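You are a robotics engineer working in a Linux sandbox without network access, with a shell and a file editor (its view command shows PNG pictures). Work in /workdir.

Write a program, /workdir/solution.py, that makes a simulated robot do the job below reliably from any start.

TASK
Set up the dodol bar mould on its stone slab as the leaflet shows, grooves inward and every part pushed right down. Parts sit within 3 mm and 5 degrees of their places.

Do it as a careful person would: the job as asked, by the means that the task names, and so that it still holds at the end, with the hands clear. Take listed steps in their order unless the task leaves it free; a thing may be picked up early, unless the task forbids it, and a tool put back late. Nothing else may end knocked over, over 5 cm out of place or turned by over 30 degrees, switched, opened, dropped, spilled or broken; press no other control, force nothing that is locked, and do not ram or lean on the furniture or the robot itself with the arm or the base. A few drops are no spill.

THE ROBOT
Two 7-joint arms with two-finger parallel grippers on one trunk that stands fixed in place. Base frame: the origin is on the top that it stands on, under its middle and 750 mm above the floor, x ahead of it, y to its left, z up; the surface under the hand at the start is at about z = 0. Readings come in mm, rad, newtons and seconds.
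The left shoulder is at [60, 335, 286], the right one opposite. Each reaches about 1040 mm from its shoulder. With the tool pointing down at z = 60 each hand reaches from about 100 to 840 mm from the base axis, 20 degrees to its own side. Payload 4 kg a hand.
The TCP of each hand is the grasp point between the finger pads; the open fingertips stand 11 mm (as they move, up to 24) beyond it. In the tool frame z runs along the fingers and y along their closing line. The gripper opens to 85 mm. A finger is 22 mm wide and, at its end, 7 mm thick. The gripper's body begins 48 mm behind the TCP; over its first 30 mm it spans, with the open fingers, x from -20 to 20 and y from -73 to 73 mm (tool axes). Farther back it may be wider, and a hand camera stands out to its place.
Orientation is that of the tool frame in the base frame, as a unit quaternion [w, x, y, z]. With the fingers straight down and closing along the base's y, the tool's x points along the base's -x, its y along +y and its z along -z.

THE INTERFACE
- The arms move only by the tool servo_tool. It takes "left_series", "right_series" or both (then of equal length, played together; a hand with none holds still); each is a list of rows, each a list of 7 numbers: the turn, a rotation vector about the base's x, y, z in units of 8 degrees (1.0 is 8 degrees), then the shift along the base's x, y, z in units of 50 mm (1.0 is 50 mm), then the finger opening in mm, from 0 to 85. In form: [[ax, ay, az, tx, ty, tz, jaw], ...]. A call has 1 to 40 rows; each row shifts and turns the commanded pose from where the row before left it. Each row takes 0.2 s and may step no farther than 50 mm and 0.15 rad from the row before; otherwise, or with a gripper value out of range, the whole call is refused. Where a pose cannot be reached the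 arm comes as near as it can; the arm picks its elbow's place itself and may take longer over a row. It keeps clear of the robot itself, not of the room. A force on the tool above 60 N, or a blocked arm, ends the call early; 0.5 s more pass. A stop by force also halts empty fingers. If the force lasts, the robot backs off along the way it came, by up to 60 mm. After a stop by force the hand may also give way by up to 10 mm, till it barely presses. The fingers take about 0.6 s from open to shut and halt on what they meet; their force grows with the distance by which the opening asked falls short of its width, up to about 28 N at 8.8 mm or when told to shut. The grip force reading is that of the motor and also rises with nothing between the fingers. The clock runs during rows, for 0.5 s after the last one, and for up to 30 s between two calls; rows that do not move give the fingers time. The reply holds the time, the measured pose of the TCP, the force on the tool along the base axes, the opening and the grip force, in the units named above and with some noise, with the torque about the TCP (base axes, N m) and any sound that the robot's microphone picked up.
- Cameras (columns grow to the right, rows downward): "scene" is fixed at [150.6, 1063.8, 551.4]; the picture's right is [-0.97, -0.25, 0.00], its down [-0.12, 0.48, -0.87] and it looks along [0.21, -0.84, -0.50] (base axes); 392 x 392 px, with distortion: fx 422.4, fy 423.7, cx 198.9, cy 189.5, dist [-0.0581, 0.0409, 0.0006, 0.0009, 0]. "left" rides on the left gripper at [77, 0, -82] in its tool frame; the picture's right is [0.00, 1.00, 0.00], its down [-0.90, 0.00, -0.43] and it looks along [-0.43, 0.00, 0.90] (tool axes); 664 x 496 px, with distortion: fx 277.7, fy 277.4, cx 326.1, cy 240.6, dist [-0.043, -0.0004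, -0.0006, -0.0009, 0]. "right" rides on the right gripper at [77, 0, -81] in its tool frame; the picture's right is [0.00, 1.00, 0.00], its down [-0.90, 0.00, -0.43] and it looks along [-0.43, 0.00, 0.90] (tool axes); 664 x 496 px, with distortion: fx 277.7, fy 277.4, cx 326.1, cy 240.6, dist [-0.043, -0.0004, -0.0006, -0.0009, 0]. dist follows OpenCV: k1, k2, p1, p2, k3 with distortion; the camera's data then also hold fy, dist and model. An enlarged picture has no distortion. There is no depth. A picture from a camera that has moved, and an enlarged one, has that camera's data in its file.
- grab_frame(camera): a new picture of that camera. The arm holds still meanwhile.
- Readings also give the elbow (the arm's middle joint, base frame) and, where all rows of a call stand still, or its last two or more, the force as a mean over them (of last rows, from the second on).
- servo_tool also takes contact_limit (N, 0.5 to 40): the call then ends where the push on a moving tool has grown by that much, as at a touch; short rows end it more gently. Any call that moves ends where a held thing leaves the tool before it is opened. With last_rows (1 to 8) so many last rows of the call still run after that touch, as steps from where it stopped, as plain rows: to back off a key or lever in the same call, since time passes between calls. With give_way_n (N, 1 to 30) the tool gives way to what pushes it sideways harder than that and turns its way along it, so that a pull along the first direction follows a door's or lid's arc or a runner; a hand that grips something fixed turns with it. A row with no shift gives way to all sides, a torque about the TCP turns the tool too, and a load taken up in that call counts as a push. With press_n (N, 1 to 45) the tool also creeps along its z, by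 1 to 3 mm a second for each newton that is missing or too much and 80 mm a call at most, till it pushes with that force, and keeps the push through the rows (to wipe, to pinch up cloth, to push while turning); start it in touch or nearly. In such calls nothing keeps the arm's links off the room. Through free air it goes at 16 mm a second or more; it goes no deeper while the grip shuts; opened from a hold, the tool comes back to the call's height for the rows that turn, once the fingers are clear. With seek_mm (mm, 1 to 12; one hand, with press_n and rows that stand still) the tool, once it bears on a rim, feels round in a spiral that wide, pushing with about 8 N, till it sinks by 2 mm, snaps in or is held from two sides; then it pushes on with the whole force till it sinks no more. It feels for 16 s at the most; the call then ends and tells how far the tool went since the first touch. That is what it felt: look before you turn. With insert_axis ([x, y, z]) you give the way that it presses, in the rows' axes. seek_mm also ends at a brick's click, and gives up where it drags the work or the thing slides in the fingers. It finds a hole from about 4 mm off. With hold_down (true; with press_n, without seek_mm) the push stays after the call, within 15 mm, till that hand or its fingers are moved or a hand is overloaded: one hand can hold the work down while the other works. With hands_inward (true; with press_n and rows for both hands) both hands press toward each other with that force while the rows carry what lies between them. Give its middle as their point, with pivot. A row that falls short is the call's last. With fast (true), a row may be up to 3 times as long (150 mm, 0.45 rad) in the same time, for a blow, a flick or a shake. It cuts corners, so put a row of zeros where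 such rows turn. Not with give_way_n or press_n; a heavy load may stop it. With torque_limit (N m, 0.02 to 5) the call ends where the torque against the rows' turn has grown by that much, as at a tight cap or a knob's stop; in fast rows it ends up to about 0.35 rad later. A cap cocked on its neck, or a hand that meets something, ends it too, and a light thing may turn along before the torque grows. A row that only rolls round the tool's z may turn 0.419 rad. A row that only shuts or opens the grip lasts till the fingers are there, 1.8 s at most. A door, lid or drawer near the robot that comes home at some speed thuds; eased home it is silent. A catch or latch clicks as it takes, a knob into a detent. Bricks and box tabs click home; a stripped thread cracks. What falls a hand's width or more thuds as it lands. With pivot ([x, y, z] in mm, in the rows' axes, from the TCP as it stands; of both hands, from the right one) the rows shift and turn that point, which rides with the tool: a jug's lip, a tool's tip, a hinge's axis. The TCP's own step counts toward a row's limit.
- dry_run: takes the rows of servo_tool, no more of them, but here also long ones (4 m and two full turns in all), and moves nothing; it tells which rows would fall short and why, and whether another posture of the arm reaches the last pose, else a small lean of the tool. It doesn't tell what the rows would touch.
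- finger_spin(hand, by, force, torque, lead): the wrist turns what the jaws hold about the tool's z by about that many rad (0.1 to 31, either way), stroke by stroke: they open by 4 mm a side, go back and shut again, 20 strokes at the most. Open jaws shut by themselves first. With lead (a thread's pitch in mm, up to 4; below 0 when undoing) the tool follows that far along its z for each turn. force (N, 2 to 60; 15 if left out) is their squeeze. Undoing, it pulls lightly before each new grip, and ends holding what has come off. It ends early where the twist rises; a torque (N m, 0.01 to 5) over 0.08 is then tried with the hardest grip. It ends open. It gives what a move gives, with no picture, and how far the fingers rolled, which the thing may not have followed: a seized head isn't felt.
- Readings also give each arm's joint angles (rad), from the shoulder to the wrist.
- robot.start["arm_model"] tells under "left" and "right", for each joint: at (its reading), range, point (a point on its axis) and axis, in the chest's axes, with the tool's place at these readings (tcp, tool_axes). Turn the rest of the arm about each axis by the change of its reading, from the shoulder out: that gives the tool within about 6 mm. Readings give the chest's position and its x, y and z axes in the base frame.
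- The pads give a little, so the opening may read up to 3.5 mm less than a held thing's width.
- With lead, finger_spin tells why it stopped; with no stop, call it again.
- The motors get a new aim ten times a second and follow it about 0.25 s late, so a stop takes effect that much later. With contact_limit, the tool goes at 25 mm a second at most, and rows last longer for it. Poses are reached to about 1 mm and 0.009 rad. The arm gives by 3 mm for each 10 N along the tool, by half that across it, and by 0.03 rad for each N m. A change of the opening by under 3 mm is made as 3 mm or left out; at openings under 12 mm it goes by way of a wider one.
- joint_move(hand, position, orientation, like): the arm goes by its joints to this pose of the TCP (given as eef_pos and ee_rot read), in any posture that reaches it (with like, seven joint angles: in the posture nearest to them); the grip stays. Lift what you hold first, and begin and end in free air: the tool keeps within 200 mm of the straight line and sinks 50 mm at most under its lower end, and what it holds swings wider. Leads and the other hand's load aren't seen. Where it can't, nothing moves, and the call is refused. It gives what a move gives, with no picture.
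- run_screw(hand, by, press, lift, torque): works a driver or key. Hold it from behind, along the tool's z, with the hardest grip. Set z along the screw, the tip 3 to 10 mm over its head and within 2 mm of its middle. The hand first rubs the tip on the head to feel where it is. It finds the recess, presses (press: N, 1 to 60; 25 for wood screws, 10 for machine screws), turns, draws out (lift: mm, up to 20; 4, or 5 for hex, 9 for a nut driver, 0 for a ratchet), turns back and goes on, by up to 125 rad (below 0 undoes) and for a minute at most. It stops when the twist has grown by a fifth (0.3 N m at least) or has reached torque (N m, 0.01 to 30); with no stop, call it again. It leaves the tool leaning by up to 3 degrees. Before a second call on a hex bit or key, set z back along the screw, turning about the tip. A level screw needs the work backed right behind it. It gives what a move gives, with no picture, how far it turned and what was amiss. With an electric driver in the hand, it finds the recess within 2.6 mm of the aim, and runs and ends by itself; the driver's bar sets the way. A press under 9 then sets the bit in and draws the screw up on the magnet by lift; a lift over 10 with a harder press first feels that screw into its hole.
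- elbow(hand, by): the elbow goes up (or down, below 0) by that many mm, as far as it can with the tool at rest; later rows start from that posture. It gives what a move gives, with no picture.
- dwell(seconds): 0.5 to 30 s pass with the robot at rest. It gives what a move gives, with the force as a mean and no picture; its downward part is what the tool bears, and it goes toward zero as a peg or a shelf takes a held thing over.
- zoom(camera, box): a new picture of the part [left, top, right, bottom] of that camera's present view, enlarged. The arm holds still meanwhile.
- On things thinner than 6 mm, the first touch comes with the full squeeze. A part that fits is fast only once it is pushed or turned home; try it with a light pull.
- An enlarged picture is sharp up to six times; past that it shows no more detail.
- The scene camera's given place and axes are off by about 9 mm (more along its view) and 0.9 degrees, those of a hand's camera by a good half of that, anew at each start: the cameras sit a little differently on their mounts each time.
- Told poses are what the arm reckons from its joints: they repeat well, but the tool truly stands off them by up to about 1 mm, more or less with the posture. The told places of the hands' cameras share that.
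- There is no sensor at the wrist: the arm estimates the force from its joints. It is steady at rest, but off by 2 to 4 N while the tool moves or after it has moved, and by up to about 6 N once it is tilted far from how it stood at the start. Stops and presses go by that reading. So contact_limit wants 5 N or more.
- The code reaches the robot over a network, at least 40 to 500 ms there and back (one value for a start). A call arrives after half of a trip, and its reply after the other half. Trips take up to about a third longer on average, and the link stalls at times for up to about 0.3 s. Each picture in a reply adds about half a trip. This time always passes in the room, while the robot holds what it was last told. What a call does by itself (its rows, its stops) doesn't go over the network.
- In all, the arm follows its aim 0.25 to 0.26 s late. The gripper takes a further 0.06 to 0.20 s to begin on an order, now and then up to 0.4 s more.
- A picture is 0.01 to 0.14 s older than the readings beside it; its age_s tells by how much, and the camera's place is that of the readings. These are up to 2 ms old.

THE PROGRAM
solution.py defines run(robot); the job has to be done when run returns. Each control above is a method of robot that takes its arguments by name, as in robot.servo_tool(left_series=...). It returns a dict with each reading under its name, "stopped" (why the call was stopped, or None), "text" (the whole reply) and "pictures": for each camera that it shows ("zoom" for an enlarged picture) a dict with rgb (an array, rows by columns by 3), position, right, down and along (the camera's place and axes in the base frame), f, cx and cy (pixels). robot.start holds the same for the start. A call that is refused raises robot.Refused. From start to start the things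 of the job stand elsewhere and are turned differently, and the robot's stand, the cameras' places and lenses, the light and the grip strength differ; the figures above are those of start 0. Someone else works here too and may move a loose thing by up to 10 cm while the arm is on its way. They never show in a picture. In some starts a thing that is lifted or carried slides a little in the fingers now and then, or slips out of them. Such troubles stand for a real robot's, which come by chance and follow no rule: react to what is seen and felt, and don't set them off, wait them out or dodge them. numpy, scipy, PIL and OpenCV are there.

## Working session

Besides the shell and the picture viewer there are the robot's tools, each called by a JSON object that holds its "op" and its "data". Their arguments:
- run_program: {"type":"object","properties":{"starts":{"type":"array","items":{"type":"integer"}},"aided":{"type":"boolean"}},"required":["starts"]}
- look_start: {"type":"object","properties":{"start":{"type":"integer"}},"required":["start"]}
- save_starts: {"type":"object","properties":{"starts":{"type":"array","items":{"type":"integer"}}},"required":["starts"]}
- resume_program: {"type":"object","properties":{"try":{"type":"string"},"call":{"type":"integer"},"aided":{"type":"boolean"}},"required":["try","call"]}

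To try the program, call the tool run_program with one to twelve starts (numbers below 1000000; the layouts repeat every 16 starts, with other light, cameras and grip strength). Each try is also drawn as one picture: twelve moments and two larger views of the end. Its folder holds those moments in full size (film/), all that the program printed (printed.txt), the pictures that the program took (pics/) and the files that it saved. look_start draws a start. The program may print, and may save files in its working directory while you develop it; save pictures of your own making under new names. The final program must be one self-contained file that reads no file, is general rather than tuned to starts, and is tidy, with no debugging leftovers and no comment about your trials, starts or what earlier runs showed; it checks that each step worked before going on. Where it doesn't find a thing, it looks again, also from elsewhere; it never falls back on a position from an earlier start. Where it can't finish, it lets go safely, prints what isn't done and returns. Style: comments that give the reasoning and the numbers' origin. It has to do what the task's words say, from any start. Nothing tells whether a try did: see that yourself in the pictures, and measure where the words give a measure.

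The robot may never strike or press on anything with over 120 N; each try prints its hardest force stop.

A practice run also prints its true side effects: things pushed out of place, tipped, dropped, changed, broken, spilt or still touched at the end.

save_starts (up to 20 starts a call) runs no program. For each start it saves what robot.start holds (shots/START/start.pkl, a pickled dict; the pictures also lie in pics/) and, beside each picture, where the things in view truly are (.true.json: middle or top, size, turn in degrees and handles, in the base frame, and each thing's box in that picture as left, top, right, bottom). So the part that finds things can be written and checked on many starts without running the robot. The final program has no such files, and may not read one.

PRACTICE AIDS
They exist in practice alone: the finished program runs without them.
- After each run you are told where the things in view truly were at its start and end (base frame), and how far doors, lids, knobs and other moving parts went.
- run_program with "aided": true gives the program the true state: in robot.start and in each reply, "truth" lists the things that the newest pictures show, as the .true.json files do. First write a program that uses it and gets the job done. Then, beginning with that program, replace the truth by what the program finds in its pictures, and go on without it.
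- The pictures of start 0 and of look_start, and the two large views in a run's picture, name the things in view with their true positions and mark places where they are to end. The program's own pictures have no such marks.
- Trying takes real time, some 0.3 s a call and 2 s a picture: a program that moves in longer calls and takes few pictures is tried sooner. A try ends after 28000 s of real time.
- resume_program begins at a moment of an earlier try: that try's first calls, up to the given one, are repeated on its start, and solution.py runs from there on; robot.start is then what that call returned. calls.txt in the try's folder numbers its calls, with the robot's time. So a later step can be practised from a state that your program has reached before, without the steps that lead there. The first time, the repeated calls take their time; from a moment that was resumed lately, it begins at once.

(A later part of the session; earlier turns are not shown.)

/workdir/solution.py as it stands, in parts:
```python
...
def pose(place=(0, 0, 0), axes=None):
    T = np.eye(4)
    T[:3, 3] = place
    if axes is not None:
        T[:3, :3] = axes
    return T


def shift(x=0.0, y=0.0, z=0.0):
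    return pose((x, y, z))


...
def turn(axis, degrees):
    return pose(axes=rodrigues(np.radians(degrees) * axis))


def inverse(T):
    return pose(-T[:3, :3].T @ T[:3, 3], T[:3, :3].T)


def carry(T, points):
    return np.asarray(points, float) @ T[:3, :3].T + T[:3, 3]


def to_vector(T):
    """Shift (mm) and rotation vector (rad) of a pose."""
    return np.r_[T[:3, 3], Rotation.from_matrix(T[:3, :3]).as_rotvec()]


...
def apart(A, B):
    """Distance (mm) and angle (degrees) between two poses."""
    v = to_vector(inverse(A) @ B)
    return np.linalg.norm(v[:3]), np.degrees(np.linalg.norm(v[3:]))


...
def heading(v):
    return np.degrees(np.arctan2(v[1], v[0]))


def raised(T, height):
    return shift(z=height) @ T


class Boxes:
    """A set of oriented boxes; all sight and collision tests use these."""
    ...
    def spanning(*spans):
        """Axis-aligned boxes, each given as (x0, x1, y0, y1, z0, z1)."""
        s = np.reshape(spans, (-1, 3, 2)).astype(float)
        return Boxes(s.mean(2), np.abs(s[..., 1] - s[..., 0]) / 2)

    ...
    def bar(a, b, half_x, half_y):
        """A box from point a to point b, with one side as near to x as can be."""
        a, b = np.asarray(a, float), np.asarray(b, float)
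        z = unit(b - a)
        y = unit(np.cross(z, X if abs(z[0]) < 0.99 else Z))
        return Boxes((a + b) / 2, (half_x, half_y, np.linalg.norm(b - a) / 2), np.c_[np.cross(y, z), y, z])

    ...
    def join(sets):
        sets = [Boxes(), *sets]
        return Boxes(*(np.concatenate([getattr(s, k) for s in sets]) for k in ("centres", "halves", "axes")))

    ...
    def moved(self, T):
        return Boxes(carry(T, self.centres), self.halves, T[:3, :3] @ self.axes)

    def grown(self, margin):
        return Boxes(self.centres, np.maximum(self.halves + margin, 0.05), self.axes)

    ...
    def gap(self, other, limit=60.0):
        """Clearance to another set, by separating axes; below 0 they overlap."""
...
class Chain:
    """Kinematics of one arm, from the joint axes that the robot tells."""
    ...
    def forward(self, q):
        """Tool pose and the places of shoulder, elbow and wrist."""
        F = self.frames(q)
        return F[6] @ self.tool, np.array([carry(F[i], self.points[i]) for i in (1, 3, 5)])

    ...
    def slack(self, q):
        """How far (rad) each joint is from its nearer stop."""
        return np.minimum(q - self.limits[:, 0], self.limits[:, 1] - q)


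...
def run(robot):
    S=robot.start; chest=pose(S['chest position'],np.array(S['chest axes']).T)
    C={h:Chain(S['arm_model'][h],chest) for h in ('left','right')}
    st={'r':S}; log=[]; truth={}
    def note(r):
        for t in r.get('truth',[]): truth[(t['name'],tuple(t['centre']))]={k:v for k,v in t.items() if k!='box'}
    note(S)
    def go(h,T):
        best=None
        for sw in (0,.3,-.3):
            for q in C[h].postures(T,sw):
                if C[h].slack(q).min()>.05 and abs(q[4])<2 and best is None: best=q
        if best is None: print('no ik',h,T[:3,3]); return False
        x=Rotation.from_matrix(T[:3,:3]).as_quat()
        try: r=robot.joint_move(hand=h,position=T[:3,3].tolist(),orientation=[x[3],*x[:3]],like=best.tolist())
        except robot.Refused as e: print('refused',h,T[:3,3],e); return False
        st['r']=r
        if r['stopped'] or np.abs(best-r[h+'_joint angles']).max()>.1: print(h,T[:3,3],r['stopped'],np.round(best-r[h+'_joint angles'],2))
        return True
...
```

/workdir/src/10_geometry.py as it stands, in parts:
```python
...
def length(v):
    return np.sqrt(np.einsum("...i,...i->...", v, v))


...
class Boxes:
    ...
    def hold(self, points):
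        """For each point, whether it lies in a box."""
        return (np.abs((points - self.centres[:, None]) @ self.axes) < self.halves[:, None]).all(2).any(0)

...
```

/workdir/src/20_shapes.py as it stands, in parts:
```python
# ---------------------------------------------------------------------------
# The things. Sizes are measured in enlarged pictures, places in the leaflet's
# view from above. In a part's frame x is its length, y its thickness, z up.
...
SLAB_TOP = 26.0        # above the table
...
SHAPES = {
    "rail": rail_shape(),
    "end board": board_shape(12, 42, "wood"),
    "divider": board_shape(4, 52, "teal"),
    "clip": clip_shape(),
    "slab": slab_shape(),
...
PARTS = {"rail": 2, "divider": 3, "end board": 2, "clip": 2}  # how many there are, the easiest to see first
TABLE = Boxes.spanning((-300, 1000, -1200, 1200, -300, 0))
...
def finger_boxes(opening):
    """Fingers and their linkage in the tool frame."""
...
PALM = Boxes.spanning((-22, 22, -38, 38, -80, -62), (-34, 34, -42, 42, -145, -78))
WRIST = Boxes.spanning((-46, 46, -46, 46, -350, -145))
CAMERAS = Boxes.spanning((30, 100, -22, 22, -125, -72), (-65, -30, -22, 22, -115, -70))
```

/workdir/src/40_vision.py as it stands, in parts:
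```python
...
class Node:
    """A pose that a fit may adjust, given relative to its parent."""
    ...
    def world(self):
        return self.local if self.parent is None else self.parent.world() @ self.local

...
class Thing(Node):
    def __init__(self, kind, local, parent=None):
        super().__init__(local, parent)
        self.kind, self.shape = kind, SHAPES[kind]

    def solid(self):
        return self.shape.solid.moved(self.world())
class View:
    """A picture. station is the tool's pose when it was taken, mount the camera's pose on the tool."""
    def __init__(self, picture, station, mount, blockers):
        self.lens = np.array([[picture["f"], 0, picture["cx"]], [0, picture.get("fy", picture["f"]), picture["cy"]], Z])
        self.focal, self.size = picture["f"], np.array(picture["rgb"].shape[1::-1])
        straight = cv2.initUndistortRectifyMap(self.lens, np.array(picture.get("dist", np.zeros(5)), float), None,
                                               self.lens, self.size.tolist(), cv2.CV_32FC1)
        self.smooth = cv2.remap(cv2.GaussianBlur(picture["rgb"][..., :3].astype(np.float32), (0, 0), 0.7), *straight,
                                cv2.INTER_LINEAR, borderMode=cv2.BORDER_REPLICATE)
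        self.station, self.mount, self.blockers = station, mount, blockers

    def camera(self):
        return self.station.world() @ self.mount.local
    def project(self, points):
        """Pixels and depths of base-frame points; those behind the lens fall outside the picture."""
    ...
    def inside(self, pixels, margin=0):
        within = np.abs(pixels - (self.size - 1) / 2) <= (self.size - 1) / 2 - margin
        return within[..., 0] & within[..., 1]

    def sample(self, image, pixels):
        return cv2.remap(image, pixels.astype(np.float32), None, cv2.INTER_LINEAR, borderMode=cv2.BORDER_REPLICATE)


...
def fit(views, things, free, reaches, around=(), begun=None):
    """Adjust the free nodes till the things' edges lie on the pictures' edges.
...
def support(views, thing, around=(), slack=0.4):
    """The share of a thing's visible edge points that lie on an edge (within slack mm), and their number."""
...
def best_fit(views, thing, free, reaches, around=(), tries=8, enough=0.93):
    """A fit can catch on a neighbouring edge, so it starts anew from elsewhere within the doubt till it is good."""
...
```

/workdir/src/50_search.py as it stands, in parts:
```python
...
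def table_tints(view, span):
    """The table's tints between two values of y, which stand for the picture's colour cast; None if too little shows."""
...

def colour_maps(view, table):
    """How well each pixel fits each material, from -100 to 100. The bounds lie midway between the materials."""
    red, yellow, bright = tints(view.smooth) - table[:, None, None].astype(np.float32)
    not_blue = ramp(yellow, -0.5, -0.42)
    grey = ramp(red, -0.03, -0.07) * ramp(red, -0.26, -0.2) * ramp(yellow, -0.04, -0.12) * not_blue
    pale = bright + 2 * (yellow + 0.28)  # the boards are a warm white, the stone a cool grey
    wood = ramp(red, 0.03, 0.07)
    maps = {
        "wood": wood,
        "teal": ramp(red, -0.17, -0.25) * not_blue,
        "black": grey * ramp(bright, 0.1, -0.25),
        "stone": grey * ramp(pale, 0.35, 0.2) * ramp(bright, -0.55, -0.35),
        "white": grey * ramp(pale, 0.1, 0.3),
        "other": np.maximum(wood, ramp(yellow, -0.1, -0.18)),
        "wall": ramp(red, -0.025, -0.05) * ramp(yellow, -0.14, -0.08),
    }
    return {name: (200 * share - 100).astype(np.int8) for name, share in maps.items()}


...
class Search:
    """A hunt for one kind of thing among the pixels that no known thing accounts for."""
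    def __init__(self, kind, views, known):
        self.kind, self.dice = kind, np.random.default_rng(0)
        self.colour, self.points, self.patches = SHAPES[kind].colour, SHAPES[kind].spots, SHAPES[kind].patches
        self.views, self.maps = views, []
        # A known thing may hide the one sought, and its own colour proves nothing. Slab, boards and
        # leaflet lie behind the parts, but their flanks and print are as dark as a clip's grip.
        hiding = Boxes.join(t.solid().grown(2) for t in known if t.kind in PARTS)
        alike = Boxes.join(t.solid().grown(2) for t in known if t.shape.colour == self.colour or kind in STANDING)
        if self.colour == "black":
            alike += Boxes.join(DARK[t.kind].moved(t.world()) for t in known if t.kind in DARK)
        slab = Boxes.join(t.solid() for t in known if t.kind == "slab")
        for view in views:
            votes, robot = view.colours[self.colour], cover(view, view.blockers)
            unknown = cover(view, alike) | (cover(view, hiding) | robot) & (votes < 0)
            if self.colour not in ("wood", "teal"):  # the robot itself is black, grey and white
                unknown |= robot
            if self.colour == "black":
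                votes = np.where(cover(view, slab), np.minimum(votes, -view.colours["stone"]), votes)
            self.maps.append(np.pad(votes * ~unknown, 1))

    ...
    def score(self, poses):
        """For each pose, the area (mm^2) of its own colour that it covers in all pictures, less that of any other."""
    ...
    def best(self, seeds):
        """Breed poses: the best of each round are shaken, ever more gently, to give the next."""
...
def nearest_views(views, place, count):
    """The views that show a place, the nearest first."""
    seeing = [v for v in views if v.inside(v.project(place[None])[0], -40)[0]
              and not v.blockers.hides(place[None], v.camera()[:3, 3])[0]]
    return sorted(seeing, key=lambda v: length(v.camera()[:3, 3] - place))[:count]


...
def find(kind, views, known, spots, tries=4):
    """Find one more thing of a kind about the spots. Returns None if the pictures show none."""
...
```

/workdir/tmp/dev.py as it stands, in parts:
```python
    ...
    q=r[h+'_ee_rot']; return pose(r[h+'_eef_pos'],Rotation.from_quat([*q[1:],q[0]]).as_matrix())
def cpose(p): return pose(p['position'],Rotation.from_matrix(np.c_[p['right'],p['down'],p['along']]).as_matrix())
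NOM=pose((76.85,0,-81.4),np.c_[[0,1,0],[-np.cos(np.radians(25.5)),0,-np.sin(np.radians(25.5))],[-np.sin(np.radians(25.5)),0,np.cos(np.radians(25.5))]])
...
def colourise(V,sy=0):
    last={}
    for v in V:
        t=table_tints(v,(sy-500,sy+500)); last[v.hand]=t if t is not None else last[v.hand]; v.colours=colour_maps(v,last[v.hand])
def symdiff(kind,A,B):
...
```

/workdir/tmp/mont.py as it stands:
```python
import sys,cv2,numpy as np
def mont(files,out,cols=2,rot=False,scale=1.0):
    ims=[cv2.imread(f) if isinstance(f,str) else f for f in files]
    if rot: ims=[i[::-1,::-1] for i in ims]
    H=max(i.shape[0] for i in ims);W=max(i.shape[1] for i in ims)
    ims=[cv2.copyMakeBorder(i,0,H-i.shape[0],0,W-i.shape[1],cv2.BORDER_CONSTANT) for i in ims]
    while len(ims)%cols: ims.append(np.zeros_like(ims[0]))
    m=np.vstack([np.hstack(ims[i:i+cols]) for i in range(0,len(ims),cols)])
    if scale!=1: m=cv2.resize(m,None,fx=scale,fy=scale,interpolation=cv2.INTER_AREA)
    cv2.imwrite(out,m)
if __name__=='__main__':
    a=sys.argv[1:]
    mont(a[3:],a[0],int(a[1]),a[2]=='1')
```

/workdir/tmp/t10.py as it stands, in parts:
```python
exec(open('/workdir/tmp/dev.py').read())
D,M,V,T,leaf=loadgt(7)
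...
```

View /workdir/tmp/a.png

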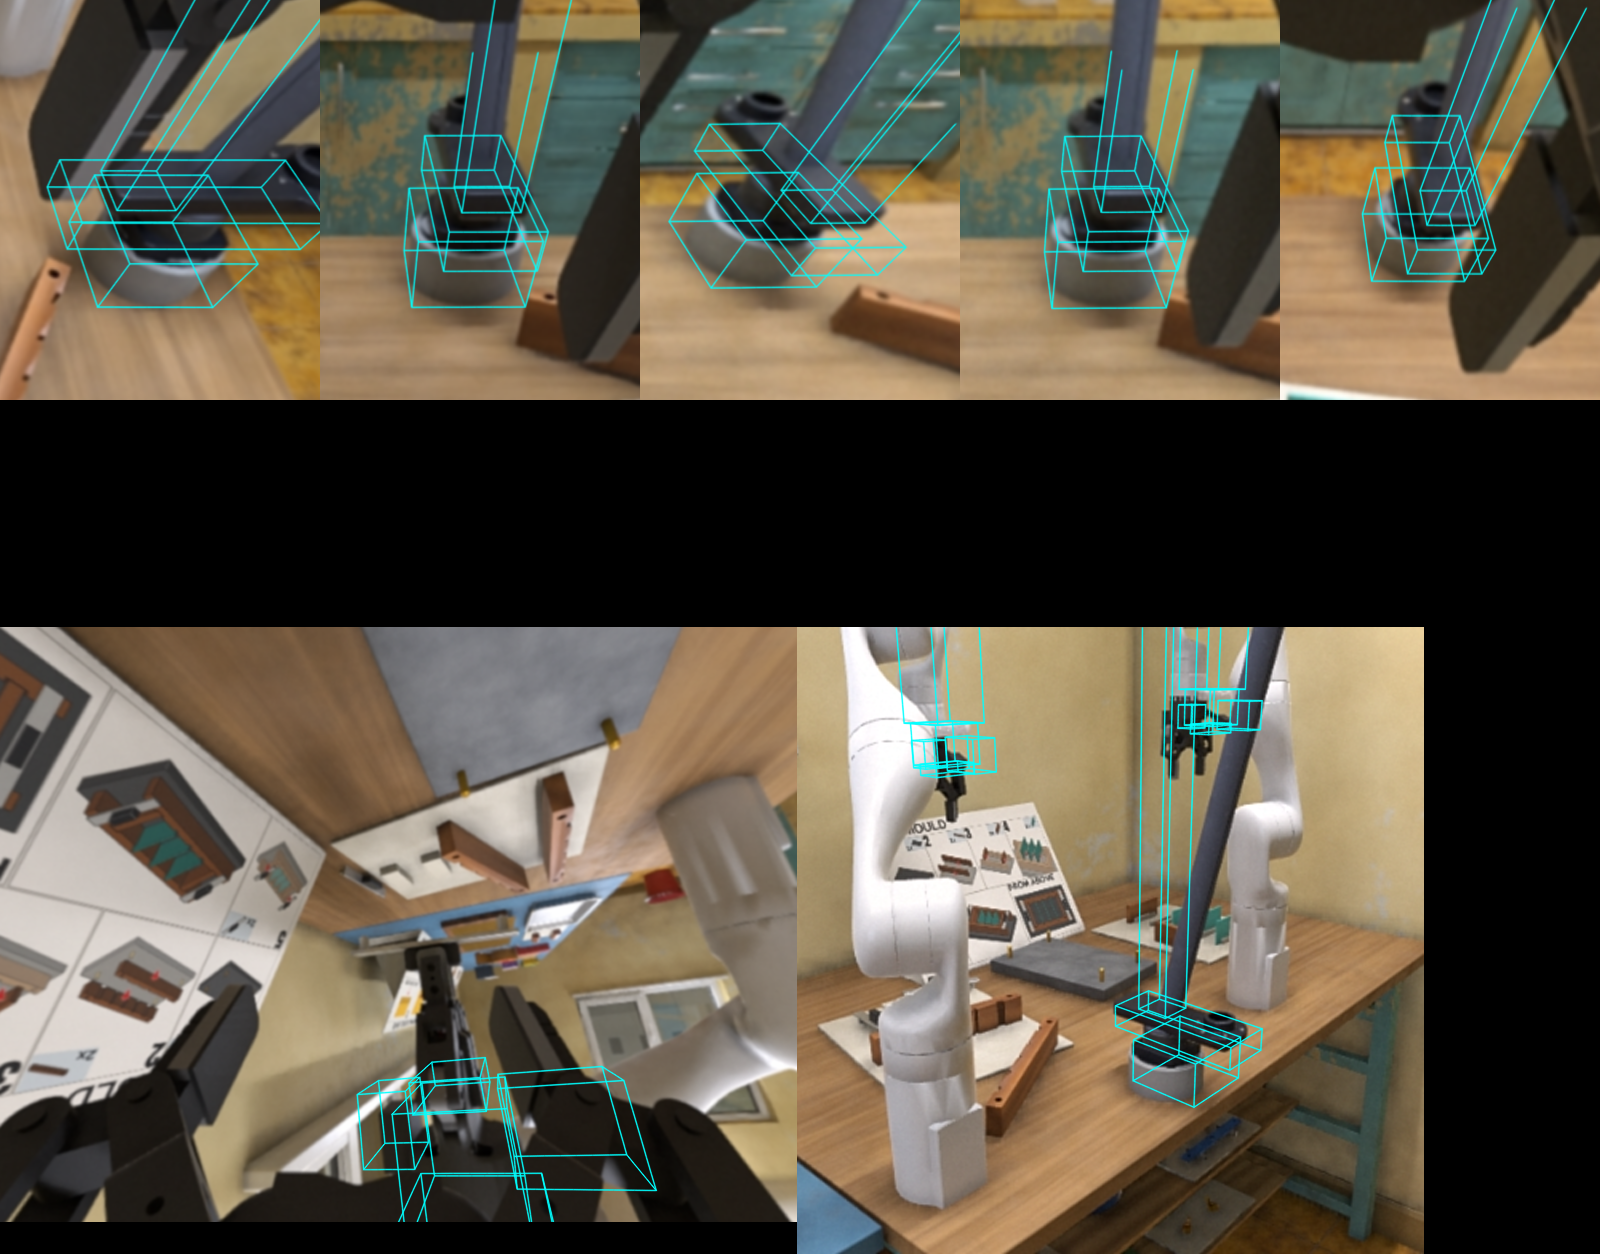

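```bash
cd /workdir && python - <<'E'
s=open('src/20_shapes.py').read()
s=s.replace('''CAMERAS = Boxes.spanning((30, 100, -22, 22, -125, -72), (-65, -30, -22, 22, -115, -70))
''','''CAMERAS = Boxes.spanning((30, 100, -22, 22, -125, -68), (-68, -30, -22, 22, -115, -68), (30, 90, -48, 48, -205, -150))
# The stand between the arms: a round foot, a plate, and a pole that leans back.
STAND = (Boxes.spanning((-50, 50, -50, 50, 0, 60), (-90, 88, -35, 35, 60, 100))
         + Boxes.bar((20, 0, 90), (-100, 0, 700), 28, 28))


def hand_boxes(opening, margin=5):
    """The whole hand, with a margin round all but the fingers."""
    return finger_boxes(opening) + (PALM + WRIST + CAMERAS).grown(margin)
''')
open('src/20_shapes.py','w').write(s)
s=open('src/40_vision.py').read()
s=s.replace('''        self.kind, self.shape = kind, SHAPES[kind]
''','''        self.kind, self.shape = kind, SHAPES[kind]
        self.views = []  # the pictures that show it where it is now
''')
open('src/40_vision.py','w').write(s)
s=open('src/50_search.py').read()
s=s.replace('''def colour_maps(view, table):''','''def colour_maps(view):''').replace("- table[:, None, None]","- view.table[:, None, None]")
s=s.replace('''        for view in views:
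            votes, robot''','''        for view in views:
            view.colours = view.colours or colour_maps(view)
            votes, robot''')
open('src/50_search.py','w').write(s)
s=open('src/40_vision.py').read()
s=s.replace('''        self.station, self.mount, self.blockers = station, mount, blockers
''','''        self.station, self.mount, self.blockers = station, mount, blockers
        self.table = self.colours = None  # the table's tints in it, and the colour maps once they are needed
''')
open('src/40_vision.py','w').write(s)
s=open('tmp/dev.py').read()
s=s.replace("v.colours=colour_maps(v,last[v.hand])","v.table=last[v.hand]; v.colours=colour_maps(v)")
open('tmp/dev.py','w').write(s)
E
cat > src/60_arm.py <<'E'
# ---------------------------------------------------------------------------
# One arm: its readings, its postures and its plain moves.
# ---------------------------------------------------------------------------
class Failed(Exception):
    """A step didn't work; the job goes on another way, or ends."""


DOWN = turn(Y, 180)  # fingers straight down, the camera on the side toward the robot
WIDE_OPEN = 85.0


def camera_pose(picture):
    axes = np.c_[picture["right"], picture["down"], picture["along"]]
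    return pose(picture["position"], Rotation.from_matrix(axes).as_matrix())


class Arm:
    def __init__(self, robot, name, listeners):
        self.robot, self.name, self.listeners = robot, name, listeners
        self.side = 1 if name == "left" else -1
        start = robot.start
        self.chain = Chain(start["arm_model"][name], pose(start["chest position"], np.array(start["chest axes"]).T))
        # The base is a round column of 46 mm radius; four crossed boxes come near enough to that.
        self.column = Boxes.join(Boxes.spanning((-47, 47, -20, 20, 0, self.chain.shoulder[2] + 50))
                                 .moved(shift(*self.chain.shoulder[:2]) @ turn(Z, a)) for a in (0, 45, 90, 135))
        # told is where the arm says that the tool is; hand is that, as corrected by the last fit.
        self.told, self.hand, self.held = np.eye(4), Node(np.eye(4)), None
        self.read(start)
        self.aim, self.jaw = self.told, WIDE_OPEN
        self.picture = start["pictures"][name]
        self.told_mount = inverse(self.told) @ camera_pose(self.picture)
        self.mount, self.table = Node(self.told_mount), None

    def read(self, reply):
        w, *xyz = reply[f"{self.name}_ee_rot"]
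        self.stands_at(pose(reply[f"{self.name}_eef_pos"], Rotation.from_quat([*xyz, w]).as_matrix()))
        self.q = np.array(reply[f"{self.name}_joint angles"])
        self.opening = reply[f"{self.name}_gripper_width"]
        self.force = np.array(reply[f"{self.name}_contact_force"])

    def stands_at(self, told):
        """Each new place gets a node of its own, since earlier pictures hang on the earlier nodes."""
        distance, angle = apart(self.told, told)
        if distance > 0.25 or angle > 0.15:  # more than the readings' noise
            near = distance < 100 and angle < 10  # the arm's error changes only slowly with its posture
            self.hand = Node(self.hand.local @ inverse(self.told) @ told if near else told)
            self.told = told
            if self.held:
                self.held.parent = self.hand

    def tool(self):
        return self.hand.local

    def call(self, control, **arguments):
        """Send one call; returns why it was stopped, if it was."""
        try:
            reply = getattr(self.robot, control)(**arguments)
        except self.robot.Refused as refusal:
            raise Failed(f"{control} was refused: {refusal}") from None
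        for arm in self.listeners:
            arm.read(reply)
        self.text = reply["text"]  # dev
        if reply["stopped"]: note("   stopped:", self.name, control, reply["stopped"])  # dev
        return reply["stopped"]

    def postures(self, T):
        """The postures that reach T clear of the joints' stops, those with the elbow highest first."""
        for swivel in (0, 0.3, -0.3, 0.6, -0.6, 0.9, -0.9):
            for q in self.chain.postures(T, swivel):
                if self.chain.slack(q).min() > 0.07 and abs(q[4]) < 2:  # beyond 2 rad the wrist is turned over
                    yield q

    def links(self, q):
        shoulder, elbow, wrist = self.chain.forward(q)[1]
        return Boxes.bar(shoulder, elbow, 48, 55) + Boxes.bar(elbow, wrist, 46, 46)

    def load(self):
        """The hand and what it holds, in the tool frame."""
        boxes = hand_boxes(self.opening)
        return boxes + self.held.shape.solid.moved(self.held.local) if self.held else boxes

    def body(self):
        return self.links(self.q) + self.load().moved(self.tool())

    def swing(self, T, q):
        """Go by the joints to T, in the posture q."""
        *xyz, w = Rotation.from_matrix(T[:3, :3]).as_quat().tolist()
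        stopped = self.call("joint_move", hand=self.name, position=T[:3, 3].tolist(), orientation=[w, *xyz],
                            like=q.tolist())
        self.aim = self.told if stopped else T
        if np.abs(q - self.q).max() > 0.25: note("   posture differs", self.name, q - self.q)  # dev
        if stopped:
            raise Failed(f"the {self.name} arm was stopped on its way: {stopped}")

    def slide(self, *goals, pace=40.0, jaw=None, **options):
        """Go in straight lines through the goals, pace mm a row. Returns why it was stopped, if it was."""
        self.jaw = self.jaw if jaw is None else float(jaw)
        rows, correction = [], self.told @ inverse(self.tool())
        for goal in goals:
            goal = correction @ goal
            step = goal[:3, 3] - self.aim[:3, 3]
            spin = Rotation.from_matrix(goal[:3, :3] @ self.aim[:3, :3].T).as_rotvec()
            count = int(np.ceil(max(length(step) / pace, length(spin) / 0.1, 0.1)))
            rows += [[*(spin / np.radians(8) / count).tolist(), *(step / 50 / count).tolist(), self.jaw]] * count
            self.aim = goal
        return self.servo(rows, **options)

    def servo(self, rows, **options):
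        stopped = self.call("servo_tool", **{f"{self.name}_series": rows}, **options)
        if stopped or "press_n" in options:
            self.aim = self.told
        return stopped

    def stay(self, rows=1, **options):
        return self.servo([[0, 0, 0, 0, 0, 0, self.jaw]] * rows, **options)

    def grip(self, jaw):
        self.jaw = float(jaw)
        return self.stay()


E
cat > src/70_bench.py <<'E'
# ---------------------------------------------------------------------------
# The bench: where everything is, how to get about, and how to look again.
# ---------------------------------------------------------------------------
def looking_down(x, y, z, yaw, lean=0):
    """A tool pose; at yaw 180 the camera is on the far side, and lean swings the fingers away from it."""
    return shift(x, y, z) @ turn(Z, yaw) @ turn(Y, -lean) @ DOWN


def spots_in(low, high, count):
    return np.random.default_rng(0).uniform(low, high, (count, 3))


class Bench:
    STATION_DOUBT = (0.5, 0.5, 0.5, 0.06, 0.06, 0.06)  # the tool stands up to 1 mm off its told pose

    def __init__(self, robot):
        self.robot, self.arms = robot, []
        self.arms += [Arm(robot, name, self.arms) for name in ("left", "right")]
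        self.things, self.walls, self.slab = [], Boxes(), None
        self.span = (-330, 330)  # the stretch of y that is known to be table

    def other(self, arm):
        return self.arms[arm is self.arms[0]]

    def loose(self, kind=None):
        return [t for t in self.things if t.kind in PARTS and t.parent is None and kind in (None, t.kind)]

    def placed(self, kind=None):
        return [t for t in self.things if t.parent is self.slab and kind in (None, t.kind)]

    def but(self, *things):
        return [t for t in self.things if t not in things]

    # Getting about ---------------------------------------------------------
    def obstacles(self, *ignored):
        """All that stands still, except the arms' own columns."""
        held = [arm.held for arm in self.arms]
        return TABLE + STAND + self.walls + Boxes.join(t.solid() for t in self.but(*held, *ignored))

    def columns(self):
        return Boxes.join(arm.column for arm in self.arms)

    def posture(self, arm, T, obstacles):
        """The best posture for T whose links keep clear of the obstacles, or None."""
        obstacles += self.other(arm).column
        return next((q for q in arm.postures(T) if arm.links(q).gap(obstacles) > 20), None)

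    def clear_way(self, arm, stops, obstacles):
        """Whether the arm gets from each posture to the next, as joint_move takes it."""
        load, solid = arm.load(), obstacles + self.columns()
        for a, b in zip(stops, stops[1:]):
            ends = [arm.chain.forward(q)[0] for q in (a, b)]
            need = min(25, *(0.7 * load.moved(T).gap(solid) for T in ends))
            steps = int(apart(*ends)[0] / 25 + np.abs(a - b).max() / 0.15) + 2
            for q in np.linspace(a, b, steps + 1)[1:-1]:
                T = arm.chain.forward(q)[0]
                if (load.moved(T).gap(solid) < need or arm.links(q).gap(obstacles) < 10
                        or T[2, 3] < min(E[2, 3] for E in ends) - 40):  # joint_move refuses a dip of 50 mm
                    return False
        return True

    def route(self, arm, goal, obstacles):
        """Stops (pose, posture) on the way to goal: direct if that is clear, else higher or in shorter legs."""
        here, last = arm.tool(), self.posture(arm, goal, obstacles)
        if last is None or arm.load().moved(goal).gap(obstacles + self.columns()) < 5:
            return None
        middle = arm.chain.forward((arm.q + last) / 2)[0]
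        middle[:3, 3] = (here[:3, 3] + goal[:3, 3]) / 2
        inward = middle.copy()
        inward[0, 3] = 340  # midway between the robot and the leaflet
        detours = [[], [middle], [raised(middle, 80)], [raised(inward, 80)], [raised(inward, 200)]]
        for height in (80, 180):
            detours += [[raised(T, height) for T in via] for via in ([here], [goal], [here, goal], [here, inward, goal])]
        for via in detours:
            postures = [self.posture(arm, T, obstacles) for T in via] + [last]
            if all(q is not None for q in postures) and self.clear_way(arm, [arm.q, *postures], obstacles):
                return list(zip([*via, goal], postures))
        return None

    def travel(self, arm, goal, may_shoo=True):
        """Move through free air; the other arm withdraws if it is in the way."""
        other = self.other(arm)
        stops = self.route(arm, goal, self.obstacles() + other.body().grown(10))
        if stops is None and may_shoo and self.route(arm, goal, self.obstacles()):
            self.withdraw(other, arm.links(self.posture(arm, goal, self.obstacles())) + arm.load().moved(goal))
            stops = self.route(arm, goal, self.obstacles() + other.body().grown(10))
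        if stops is None:
            raise Failed(f"the {arm.name} arm has no clear way to {goal[:3, 3].round()}")
        for T, q in stops:
            arm.swing(T, q)

    def withdraw(self, arm, busy=Boxes()):
        """Take an arm to its own side, above the leaflet's height and well away from the busy boxes."""
        beside = arm.side * (self.slab.local[1, 3] if self.slab else 0) + 330
        for x, y in itertools.product((380, 300), (max(beside, 250), max(beside, 250) + 130, 600)):
            T = looking_down(x, arm.side * y, 340, 180)
            q = self.posture(arm, T, self.obstacles())
            if q is not None and (arm.links(q) + arm.load().moved(T)).gap(busy, 100) > 60:
                if self.route(arm, T, self.obstacles() + self.other(arm).body().grown(10)):
                    return self.travel(arm, T, may_shoo=False)
        raise Failed(f"the {arm.name} arm can't withdraw")

    # Looking ---------------------------------------------------------------
    def photo(self, arm, focus=None):
        """A picture from a hand's camera, enlarged on the focus points if there are any."""
        robot = STAND + self.columns()
        for each in self.arms:
            body = hand_boxes(each.opening, 0) + Boxes() if each is not arm else finger_boxes(each.opening) + PALM
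            robot += body.grown(2).moved(each.tool())
        robot += self.other(arm).links(self.other(arm).q)
        box = None if focus is None else self.frame(arm, focus)
        if box:
            picture = self.robot.zoom(camera=arm.name, box=box)["pictures"]["zoom"]
        else:
            picture = self.robot.grab_frame(camera=arm.name)["pictures"][arm.name]
        before = arm.told  # dev
        arm.stands_at(camera_pose(picture) @ inverse(arm.told_mount))
        view = View(picture, arm.hand, arm.mount, robot)
        view.table = None if box else table_tints(view, self.span)
        view.table = arm.table = arm.table if view.table is None else view.table
        view.arm = arm
        SHOTS.append((picture, arm.name, arm.opening, robot, arm.told, before))  # dev
        return view

    @staticmethod
    def frame(arm, points):
        """The part of a camera's picture that holds the points, or None if that is most of it."""
        picture = arm.picture
        p = carry(inverse(arm.tool() @ arm.mount.local), points)
        pixels = p[:, :2] / np.maximum(p[:, 2:], 20) * picture["f"] + [picture["cx"], picture["cy"]]
        size = np.array(picture["rgb"].shape[1::-1])
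        low, high = np.clip(pixels.min(0) - 10, 0, size), np.clip(pixels.max(0) + 10, 0, size)
        half = size / 2 * max(((high - low) / size).max(), 1 / 5)  # sharp up to six times
        if half[0] > 0.4 * size[0]:
            return None
        middle = np.clip((low + high) / 2, half, size - half)
        return np.r_[middle - half, middle + half].round().astype(int).tolist()

    def look_from(self, arm, poses):
        """A picture from each of the poses that the arm can get to."""
        views = []
        for T in poses:
            try:
                self.travel(arm, T)
            except Failed as failure:
                note("   no view:", failure)  # dev
                continue
            views.append(self.photo(arm))
        return views

    def survey(self):
        """Find the slab, calibrate the cameras on it, and find all else."""
        # The hand that is farther on the other's side goes first. 380 mm is well above the leaflet.
        arms = sorted(self.arms, key=lambda arm: arm.side * arm.tool()[1, 3])
        views = []
        for x, y, lean in ((400, 200, 0), (300, 330, 0), (450, 150, 10)):
            for arm in arms:
                views += self.look_from(arm, [looking_down(x, arm.side * y, 380, 180, lean)])
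            self.slab = self.rough_slab(views)
            if self.slab:
                break
        else:
            raise Failed("the slab is nowhere to be seen")
        self.things.append(self.slab)
        x, y = self.slab.local[:2, 3]
        self.span = (y - 500, y + 500)
        for arm in sorted(self.arms, key=lambda arm: -arm.side * y):
            self.withdraw(arm)
        for arm in arms:
            views += self.look_beside(arm)
            views += self.look_from(arm, [looking_down(x, y, SLAB_TOP, yaw, lean) @ shift(-45, 0, -190) for yaw, lean in
                                          ((180 - arm.side * 100, 0), (180, 15), (180 + arm.side * 100, 15))])
            self.withdraw(arm)
        self.calibrate(views)
        self.find_furniture(views)
        self.find_parts(views, self.all_spots())
        fit(views, self.things, {**{t: (2, 2, 2, 2, 2, 2) for t in self.loose()}, self.slab: (1, 1, 0.5, 0.1, 0.1, 0.3),
                                 **{v.station: self.STATION_DOUBT for v in views},
                                 **{arm.mount: (1, 1, 1, 0.2, 0.2, 0.2) for arm in self.arms}}, (1.5, 1))

    def look_beside(self, arm):
        """Five pictures of the arm's side of the slab, where the parts boards lie."""
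        y = self.slab.local[1, 3] + arm.side * 310
        return self.look_from(arm, [looking_down(x, y + aside, 330, yaw, lean) for x, aside, yaw, lean in (
            (480, -30, 90, 8), (290, -30, 90, 8), (330, 0, 180, 15), (290, 30, -90, 8), (480, 30, -90, 8))])

    @staticmethod
    def rough_slab(views):
        """The slab by its colour alone, since the cameras aren't calibrated yet."""
        views = [v for v in views if v.table is not None]
        search = Search("slab", views, [])
        seeds = search.seeds(spots_in((150, -600, SLAB_TOP), (600, 600, SLAB_TOP), 3000)) if views else []
        if len(seeds) < 20:
            return None
        T = search.best(seeds)
        return Thing("slab", T) if search.score(T[None])[0] > 0.3 * 260 * 170 else None

    def calibrate(self, views):
        """The cameras sit up to 15 mm and 0.7 degrees off their told places. The slab's edges show by how much."""
        for arm in self.arms:
            own = [v for v in views if v.arm is arm]
            free = {self.slab: (6, 6, 0.5, 0.1, 0.1, 2), arm.mount: (4, 4, 8, 0.5, 0.5, 0.5)}
            share = best_fit(own, self.slab, free, (8, 5, 3, 1.5), tries=20, enough=0.95)
            note("calibrated", arm.name, share, (arm.mount.local - arm.told_mount)[:3, 3], show(self.slab.local))  # dev
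            if share < 0.6:
                raise Failed(f"the {arm.name} camera's pictures of the slab don't agree")
        fit(views, [self.slab], {self.slab: (2, 2, 0.5, 0.1, 0.1, 1),
                                 **{arm.mount: (3, 3, 3, 0.3, 0.3, 0.3) for arm in self.arms}}, (2, 1))

    def all_spots(self):
        """Where parts may be: all over the table within reach, up to the top of the finished mould."""
        y = self.slab.local[1, 3]
        spots = spots_in((0, y - 650, 0), (700, y + 650, 90), 150000)
        return spots[~self.walls.grown(20).hold(spots)]

    def find_furniture(self, views):
        """The wall on the right, the leaflet with the wall behind it, and the two parts boards."""
        y = self.slab.local[1, 3]
        for edge in np.arange(y - 250, y - 900, -10):
            line = np.c_[np.arange(100, 600, 20), np.full(25, edge), np.zeros(25)]
            votes = np.concatenate([v.sample(v.colours["wall"].astype(np.float32), pixels[None])[0][v.inside(pixels)]
                                    for v in views if v.colours for pixels in [v.project(line)[0]]])
            if len(votes) > 10 and votes.mean() > 0:  # its dark foot begins about 30 mm sooner
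                self.walls += Boxes.spanning((-400, 1000, edge - 300, edge + 30, 0, 1500))
                break
        spots = self.all_spots()[:10000]
        leaflet = find("leaflet", views, self.things, spots[spots[:, 0] > 420])
        if leaflet:
            self.things.append(leaflet)
            self.walls += Boxes.spanning((leaflet.local[0, 3] + 200, 1200, -1200, 1200, 0, 1500))
        for _ in range(2):
            self.add_tray(find("tray", views, self.things, spots[spots[:, 0] < 520]), views)
        note("walls", self.walls.centres + self.walls.halves * [-1, 1, 0])  # dev

    def add_tray(self, tray, views):
        if tray:
            stands = [Thing(kind, turn(Z, angle), tray) for kind in ("rests", "fins") for angle in (0, 180)]
            self.things += [tray, max(stands, key=lambda s: support(views, s, self.things, 0.6)[0])]

    def find_parts(self, views, spots):
        """Add the parts that are missing, as far as the pictures show them."""
        for kind, count in PARTS.items():
            while sum(t.kind == kind for t in self.things) < count:
                part = find(kind, views, self.things, spots)
                if part is None:
                    break
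                part.views = nearest_views(views, part.local[:3, 3], 8)
                self.things.append(part)
                note("found", kind, show(part.local), support(part.views, part, self.things))  # dev


E
cat > src/01_dev.py <<'E'
import pickle, time, traceback  # dev
SHOTS = []  # dev
DEBUG = globals().get("DEBUG")  # dev
T0 = time.time()  # dev
def note(*a):  # dev
    np.set_printoptions(precision=2, suppress=True, linewidth=200)  # dev
    print(f"[{time.time() - T0:5.0f} p{len(SHOTS)}]", *(round(float(x), 2) if isinstance(x, (float, np.floating)) else x for x in a), flush=True)  # dev
def show(T):  # dev
    return f"[{T[0,3]:.1f} {T[1,3]:.1f} {T[2,3]:.1f}] y{heading(T[:3,0]):.1f} p{np.degrees(np.arcsin(np.clip(T[2,0],-1,1))):.1f} r{np.degrees(np.arctan2(T[2,1],T[2,2])):.1f}"  # dev
def six(T):  # dev
    return to_vector(T) * [1, 1, 1, 57.3, 57.3, 57.3]  # dev
E
cat > tmp/tail1.py <<'E'
def run(robot):
    b=Bench(robot); b.survey()
    for t in b.things: note(t.kind,show(t.world()))
    for arm in b.arms:
        for k in range(3):
            T=looking_down(350+20*k,arm.side*200+b.slab.local[1,3],250,180-40*k)
            b.travel(arm,T); r0=arm.told; v=b.photo(arm); p1=camera_pose(SHOTS[-1][0])@inverse(arm.told_mount)
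            arm.call('dwell',seconds=1); r1=arm.told; v=b.photo(arm); p2=camera_pose(SHOTS[-1][0])@inverse(arm.told_mount)
            arm.slide(raised(T,-20)); r2=arm.told; v=b.photo(arm); p3=camera_pose(SHOTS[-1][0])@inverse(arm.told_mount)
            f=lambda A,B: six(A@inverse(B)*0+pose(A[:3,3]-B[:3,3],A[:3,:3]@B[:3,:3].T))
            note('after jm',f(r0,T),'pic',f(p1,T)); note('   dwell',f(r1,T),'pic',f(p2,T)); note('   slide',f(r2,arm.aim),'pic',f(p3,arm.aim))
        b.withdraw(arm)
    print(arm.text); print({k:v for k,v in SHOTS[-1][0].items() if k!='rgb'})
E
cat src/[0-7]*.py tmp/tail1.py > solution.py; python -c "import solution"
```

```text
(no output)
```

{"op": "run_program", "data": {"starts": [14]}}

```text
start 14: the program ran to its end; ended at 176 s after 78 calls; force stops 0; side effects: none; picture: runs/009_start14/film.png
truly, at the start (base frame, mm): stone mould slab middle [304.0, -11.0, 26.0], turned 94.0 degrees; grooved side rail middle [244.0, 287.0, 29.0], turned -83.0 degrees; grooved side rail middle [328.0, 311.0, 29.0], turned 114.0 degrees; end board middle [329.0, -332.0, 29.0], turned -92.0 degrees; end board middle [472.0, -351.0, 29.0], turned -91.0 degrees; mould divider middle [242.0, -345.0, 34.0], turned -91.0 degrees; mould divider middle [297.0, -347.0, 34.0], turned -91.0 degrees; mould divider middle [352.0, -348.0, 34.0], turned -91.0 degrees; tie clip middle [403.0, 305.0, 27.0], turned -83.0 degrees; tie clip middle [467.0, 312.0, 27.0], turned -83.0 degrees; bar mould leaflet middle [637.0, -3.0, 133.0], turned -90.0 degrees; bar mould parts board middle [348.0, 299.0, 11.0], turned -83.0 degrees; bar mould parts board middle [352.0, -348.0, 10.0], turned -91.0 degrees
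truly, at the end (base frame, mm): stone mould slab middle [304.0, -11.0, 26.0], turned 94.0 degrees; grooved side rail middle [244.0, 287.0, 29.0], turned -83.0 degrees; grooved side rail middle [328.0, 311.0, 29.0], turned 114.0 degrees; end board middle [329.0, -332.0, 29.0], turned -92.0 degrees; end board middle [472.0, -351.0, 29.0], turned -91.0 degrees; mould divider middle [242.0, -345.0, 34.0], turned -91.0 degrees; mould divider middle [297.0, -347.0, 34.0], turned -91.0 degrees; mould divider middle [352.0, -348.0, 34.0], turned -91.0 degrees; tie clip middle [403.0, 305.0, 27.0], turned -83.0 degrees; tie clip middle [467.0, 312.0, 27.0], turned -83.0 degrees; bar mould parts board middle [348.0, 299.0, 11.0], turned -83.0 degrees; bar mould parts board middle [352.0, -348.0, 10.0], turned -91.0 degrees
  -0.23 -0.28  0.12] pic [ 0.16 -0.44 -0.1  -0.14 -0.18  0.2 ]
[   88 p24]    dwell [ 0.2  -0.1  -0.3  -0.23 -0.28  0.23] pic [ 0.14 -0.55 -0.1  -0.13 -0.18  0.21]
[   88 p24]    slide [-0.6   0.6  -0.4  -0.19 -0.18  0.23] pic [-0.41  0.06 -0.25 -0.11 -0.15  0.23]
[   93 p27] after jm [ 0.4  -0.   -0.1  -0.01  0.16 -0.02] pic [ 0.18 -0.15 -0.28 -0.03  0.23  0.08]
[   93 p27]    dwell [ 0.4  -0.    0.   -0.01  0.16  0.14] pic [ 0.19 -0.16 -0.29 -0.03  0.22  0.09]
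[   93 p27]    slide [-0.6   0.1  -0.1  -0.01  0.16  0.14] pic [-0.43 -0.24  0.14 -0.01  0.23  0.09]
[  100 p30] after jm [ 0.3   0.7   0.1  -0.23  0.23 -0.11] pic [ 1.64  0.75 -0.27 -0.15  0.21 -0.08]
[  100 p30]    dwell [ 0.4   0.4   0.2  -0.11  0.23 -0.11] pic [ 1.65  0.79 -0.28 -0.12  0.2  -0.09]
[  100 p30]    slide [ 0.1  -0.1  -0.   -0.11  0.34 -0.11] pic [ 1.64  0.68  0.13 -0.15  0.21 -0.11]
[  104 p33] after jm [-0.1  -0.1   0.3   0.15  0.07  0.12] pic [ 1.41 -0.14  0.08  0.12  0.03  0.22]
[  104 p33]    dwell [-0.2  -0.1   0.2   0.15  0.07  0.23] pic [ 1.38 -0.07 -0.01  0.12  0.04  0.25]
[  104 p33]    slide [-0.2  -0.1  -0.1   0.19  0.18  0.23] pic [ 1.23  0.02 -0.58  0.1   0.08  0.23]
[  109 p36] after jm [ 0.   -0.   -0.1   0.09 -0.07 -0.02] pic [ 1.17 -0.43 -0.42  0.03 -0.06  0.1 ]
[  109 p36]    dwell [-0.1  -0.   -0.2   0.09 -0.07  0.14] pic [ 1.15 -0.43 -0.42  0.03 -0.07  0.12]
[  109 p36]    slide [ 0.2  -0.6  -0.2   0.09 -0.07  0.14] pic [ 1.07 -0.83 -0.32  0.03 -0.05  0.08]
t: 175.8
left_eef_pos: [379.9, 319.4, 339.5]
left_ee_rot: [-0.003, 1.0, -0.002, 0.0]
left_contact_force: [0.0, 0.9, -1.4]
left_wrist_torque: [-0.03, -0.14, -0.12]
left_gripper_width: 85.2
left_finger_force: 0.1
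left_joint angles: [0.168, 0.023, 0.138, 1.731, 0.002, 1.388, -0.026]
left_elbow: [71.0, 334.0, 706.0]
right_eef_pos: [379.9, -340.2, 340.7]
right_ee_rot: [-0.001, 1.0, 0.001, 0.0]
right_contact_force: [-0.3, -0.4, 0.8]
right_wrist_torque: [0.24, 0.03, 0.01]
right_gripper_width: 85.2
right_finger_force: 0.0
right_joint angles: [0.04, 0.023, 0.082, 1.728, -0.003, 1.391, 0.044]
right_elbow: [70.0, -334.9, 705.9]
chest position: [0.1, 0.0, 285.9]
chest axes: [[1.0, 0.0, 0.0], [0.0, 1.0, 0.0], [0.0, 0.0, 1.0]]
{'position': array([ 404.1, -286.2,  311.5]), 'right': array([-0.98, -0.17, -0.  ]), 'down': array([-0.16,  0.89,  0.43]), 'along': array([-0.07,  0.42, -0.9 ]), 'f': 277.7, 'cx': 326.1, 'cy': 240.6, 'fy': 277.4, 'dist': array([-0.04, -0.  , -0.  , -0.  ,  0.  ]), 'model': 'radial', 'age_s': 0.093}
```

```bash
cd /workdir && head -32 runs/009_start14/printed.txt | cut -c1-200; head -30 runs/009_start14/calls.txt | cut -c1-160
```

```text
[   59 p18] calibrated left 0.99 [4.54 0.76 2.08] [304.4 -10.4 25.9] y-85.9 p-0.0 r-0.0
[   59 p18] calibrated right 0.97 [ 4.03  5.37 -3.51] [304.2 -10.0 26.0] y-86.0 p0.1 r-0.0
[   64 p18] walls [[-400.   -610.2   750.  ]
 [ 740.32 1200.    750.  ]]
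[   65 p18] found rail [243.8 287.0 28.5] y96.7 p-0.2 r0.2 (np.float32(0.9643981), 782)
[   66 p18] found rail [327.6 311.7 29.0] y-65.8 p-0.0 r-0.2 (np.float32(0.9883937), 914)
[   67 p18] found divider [241.0 -345.1 33.4] y88.5 p-0.3 r-0.3 (np.float32(0.9252669), 281)
[   67 p18] found divider [352.0 -347.6 35.7] y88.5 p-0.8 r-0.2 (np.float32(0.9830417), 302)
[   68 p18] found divider [296.7 -346.5 34.4] y-91.8 p-0.0 r-0.1 (np.float32(0.9807692), 260)
[   68 p18] found end board [471.9 -350.4 28.3] y-91.4 p-0.4 r0.1 (np.float32(0.9536111), 278)
[   69 p18] found end board [330.0 -331.9 28.4] y-92.7 p-2.8 r2.3 (np.float32(0.9361702), 282)
[   71 p18] found clip [467.5 312.9 26.9] y-83.4 p0.5 r-0.0 (np.float32(0.8537404), 365)
[   73 p18] found clip [402.8 305.4 26.4] y96.7 p-0.3 r-0.4 (np.float32(0.89083844), 448)
[   74 p18] slab [304.1 -10.2 26.1] y-86.0 p0.1 r-0.0
[   74 p18] leaflet [540.3 -3.4 5.5] y-89.5 p-0.1 r-30.1
[   74 p18] tray [351.5 -347.2 7.4] y-1.3 p0.0 r-0.2
[   74 p18] fins [351.5 -347.2 7.4] y-1.3 p0.0 r-0.2
[   74 p18] tray [347.9 299.1 7.1] y-173.5 p-0.1 r-0.0
[   74 p18] rests [347.9 299.1 7.1] y6.5 p0.1 r0.0
[   74 p18] rail [243.6 287.2 28.2] y96.6 p-0.2 r0.1
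[   74 p18] rail [327.5 312.0 28.7] y-65.8 p0.1 r-0.1
[   74 p18] divider [241.2 -345.0 33.3] y88.6 p-0.1 r-0.2
[   74 p18] divider [352.0 -347.5 34.9] y88.5 p-1.2 r-0.2
[   74 p18] divider [296.5 -346.4 33.6] y-91.7 p0.1 r-0.2
[   74 p18] end board [472.1 -350.4 28.0] y-91.4 p-0.2 r0.1
[   74 p18] end board [329.5 -332.0 28.5] y-92.5 p-0.5 r1.0
[   74 p18] clip [467.6 313.0 26.5] y-83.5 p0.4 r-0.1
[   74 p18] clip [402.9 305.4 26.3] y96.6 p-0.4 r-0.4
[   83 p21] after jm [-0.1  -0.    0.    0.11 -0.11  0.  ] pic [-0.19 -0.66 -0.11  0.   -0.01  0.09]
[   83 p21]    dwell [-0.1   0.1  -0.3  -0.   -0.11  0.  ] pic [-0.08 -0.6  -0.12 -0.02 -0.01  0.09]
[   83 p21]    slide [-0.4   0.5   0.1   0.   -0.    0.11] pic [ 0.02 -0.19  0.08 -0.01 -0.01  0.09]
[   88 p24] after jm [ 0.3  -0.1  -0.2  -0.23 -0.28  0.12] pic [ 0.16 -0.44 -0.1  -0.14 -0.18  0.2 ]
1 9.0 s joint_move
2 9.2 s grab_frame
3 18.5 s joint_move
4 18.7 s grab_frame
5 21.0 s joint_move
6 22.9 s joint_move
7 27.7 s joint_move
8 27.9 s grab_frame
9 30.1 s joint_move
10 30.4 s grab_frame
11 34.9 s joint_move
12 35.1 s grab_frame
13 39.8 s joint_move
14 40.0 s grab_frame
15 42.2 s joint_move
16 42.4 s grab_frame
17 50.1 s joint_move
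18 50.3 s grab_frame
19 55.9 s joint_move
20 56.1 s grab_frame
21 62.1 s joint_move
22 62.3 s grab_frame
23 70.4 s joint_move
24 75.5 s joint_move
25 75.7 s grab_frame
26 77.9 s joint_move
27 78.1 s grab_frame
28 82.7 s joint_move
29 82.9 s grab_frame
30 87.5 s joint_move
```

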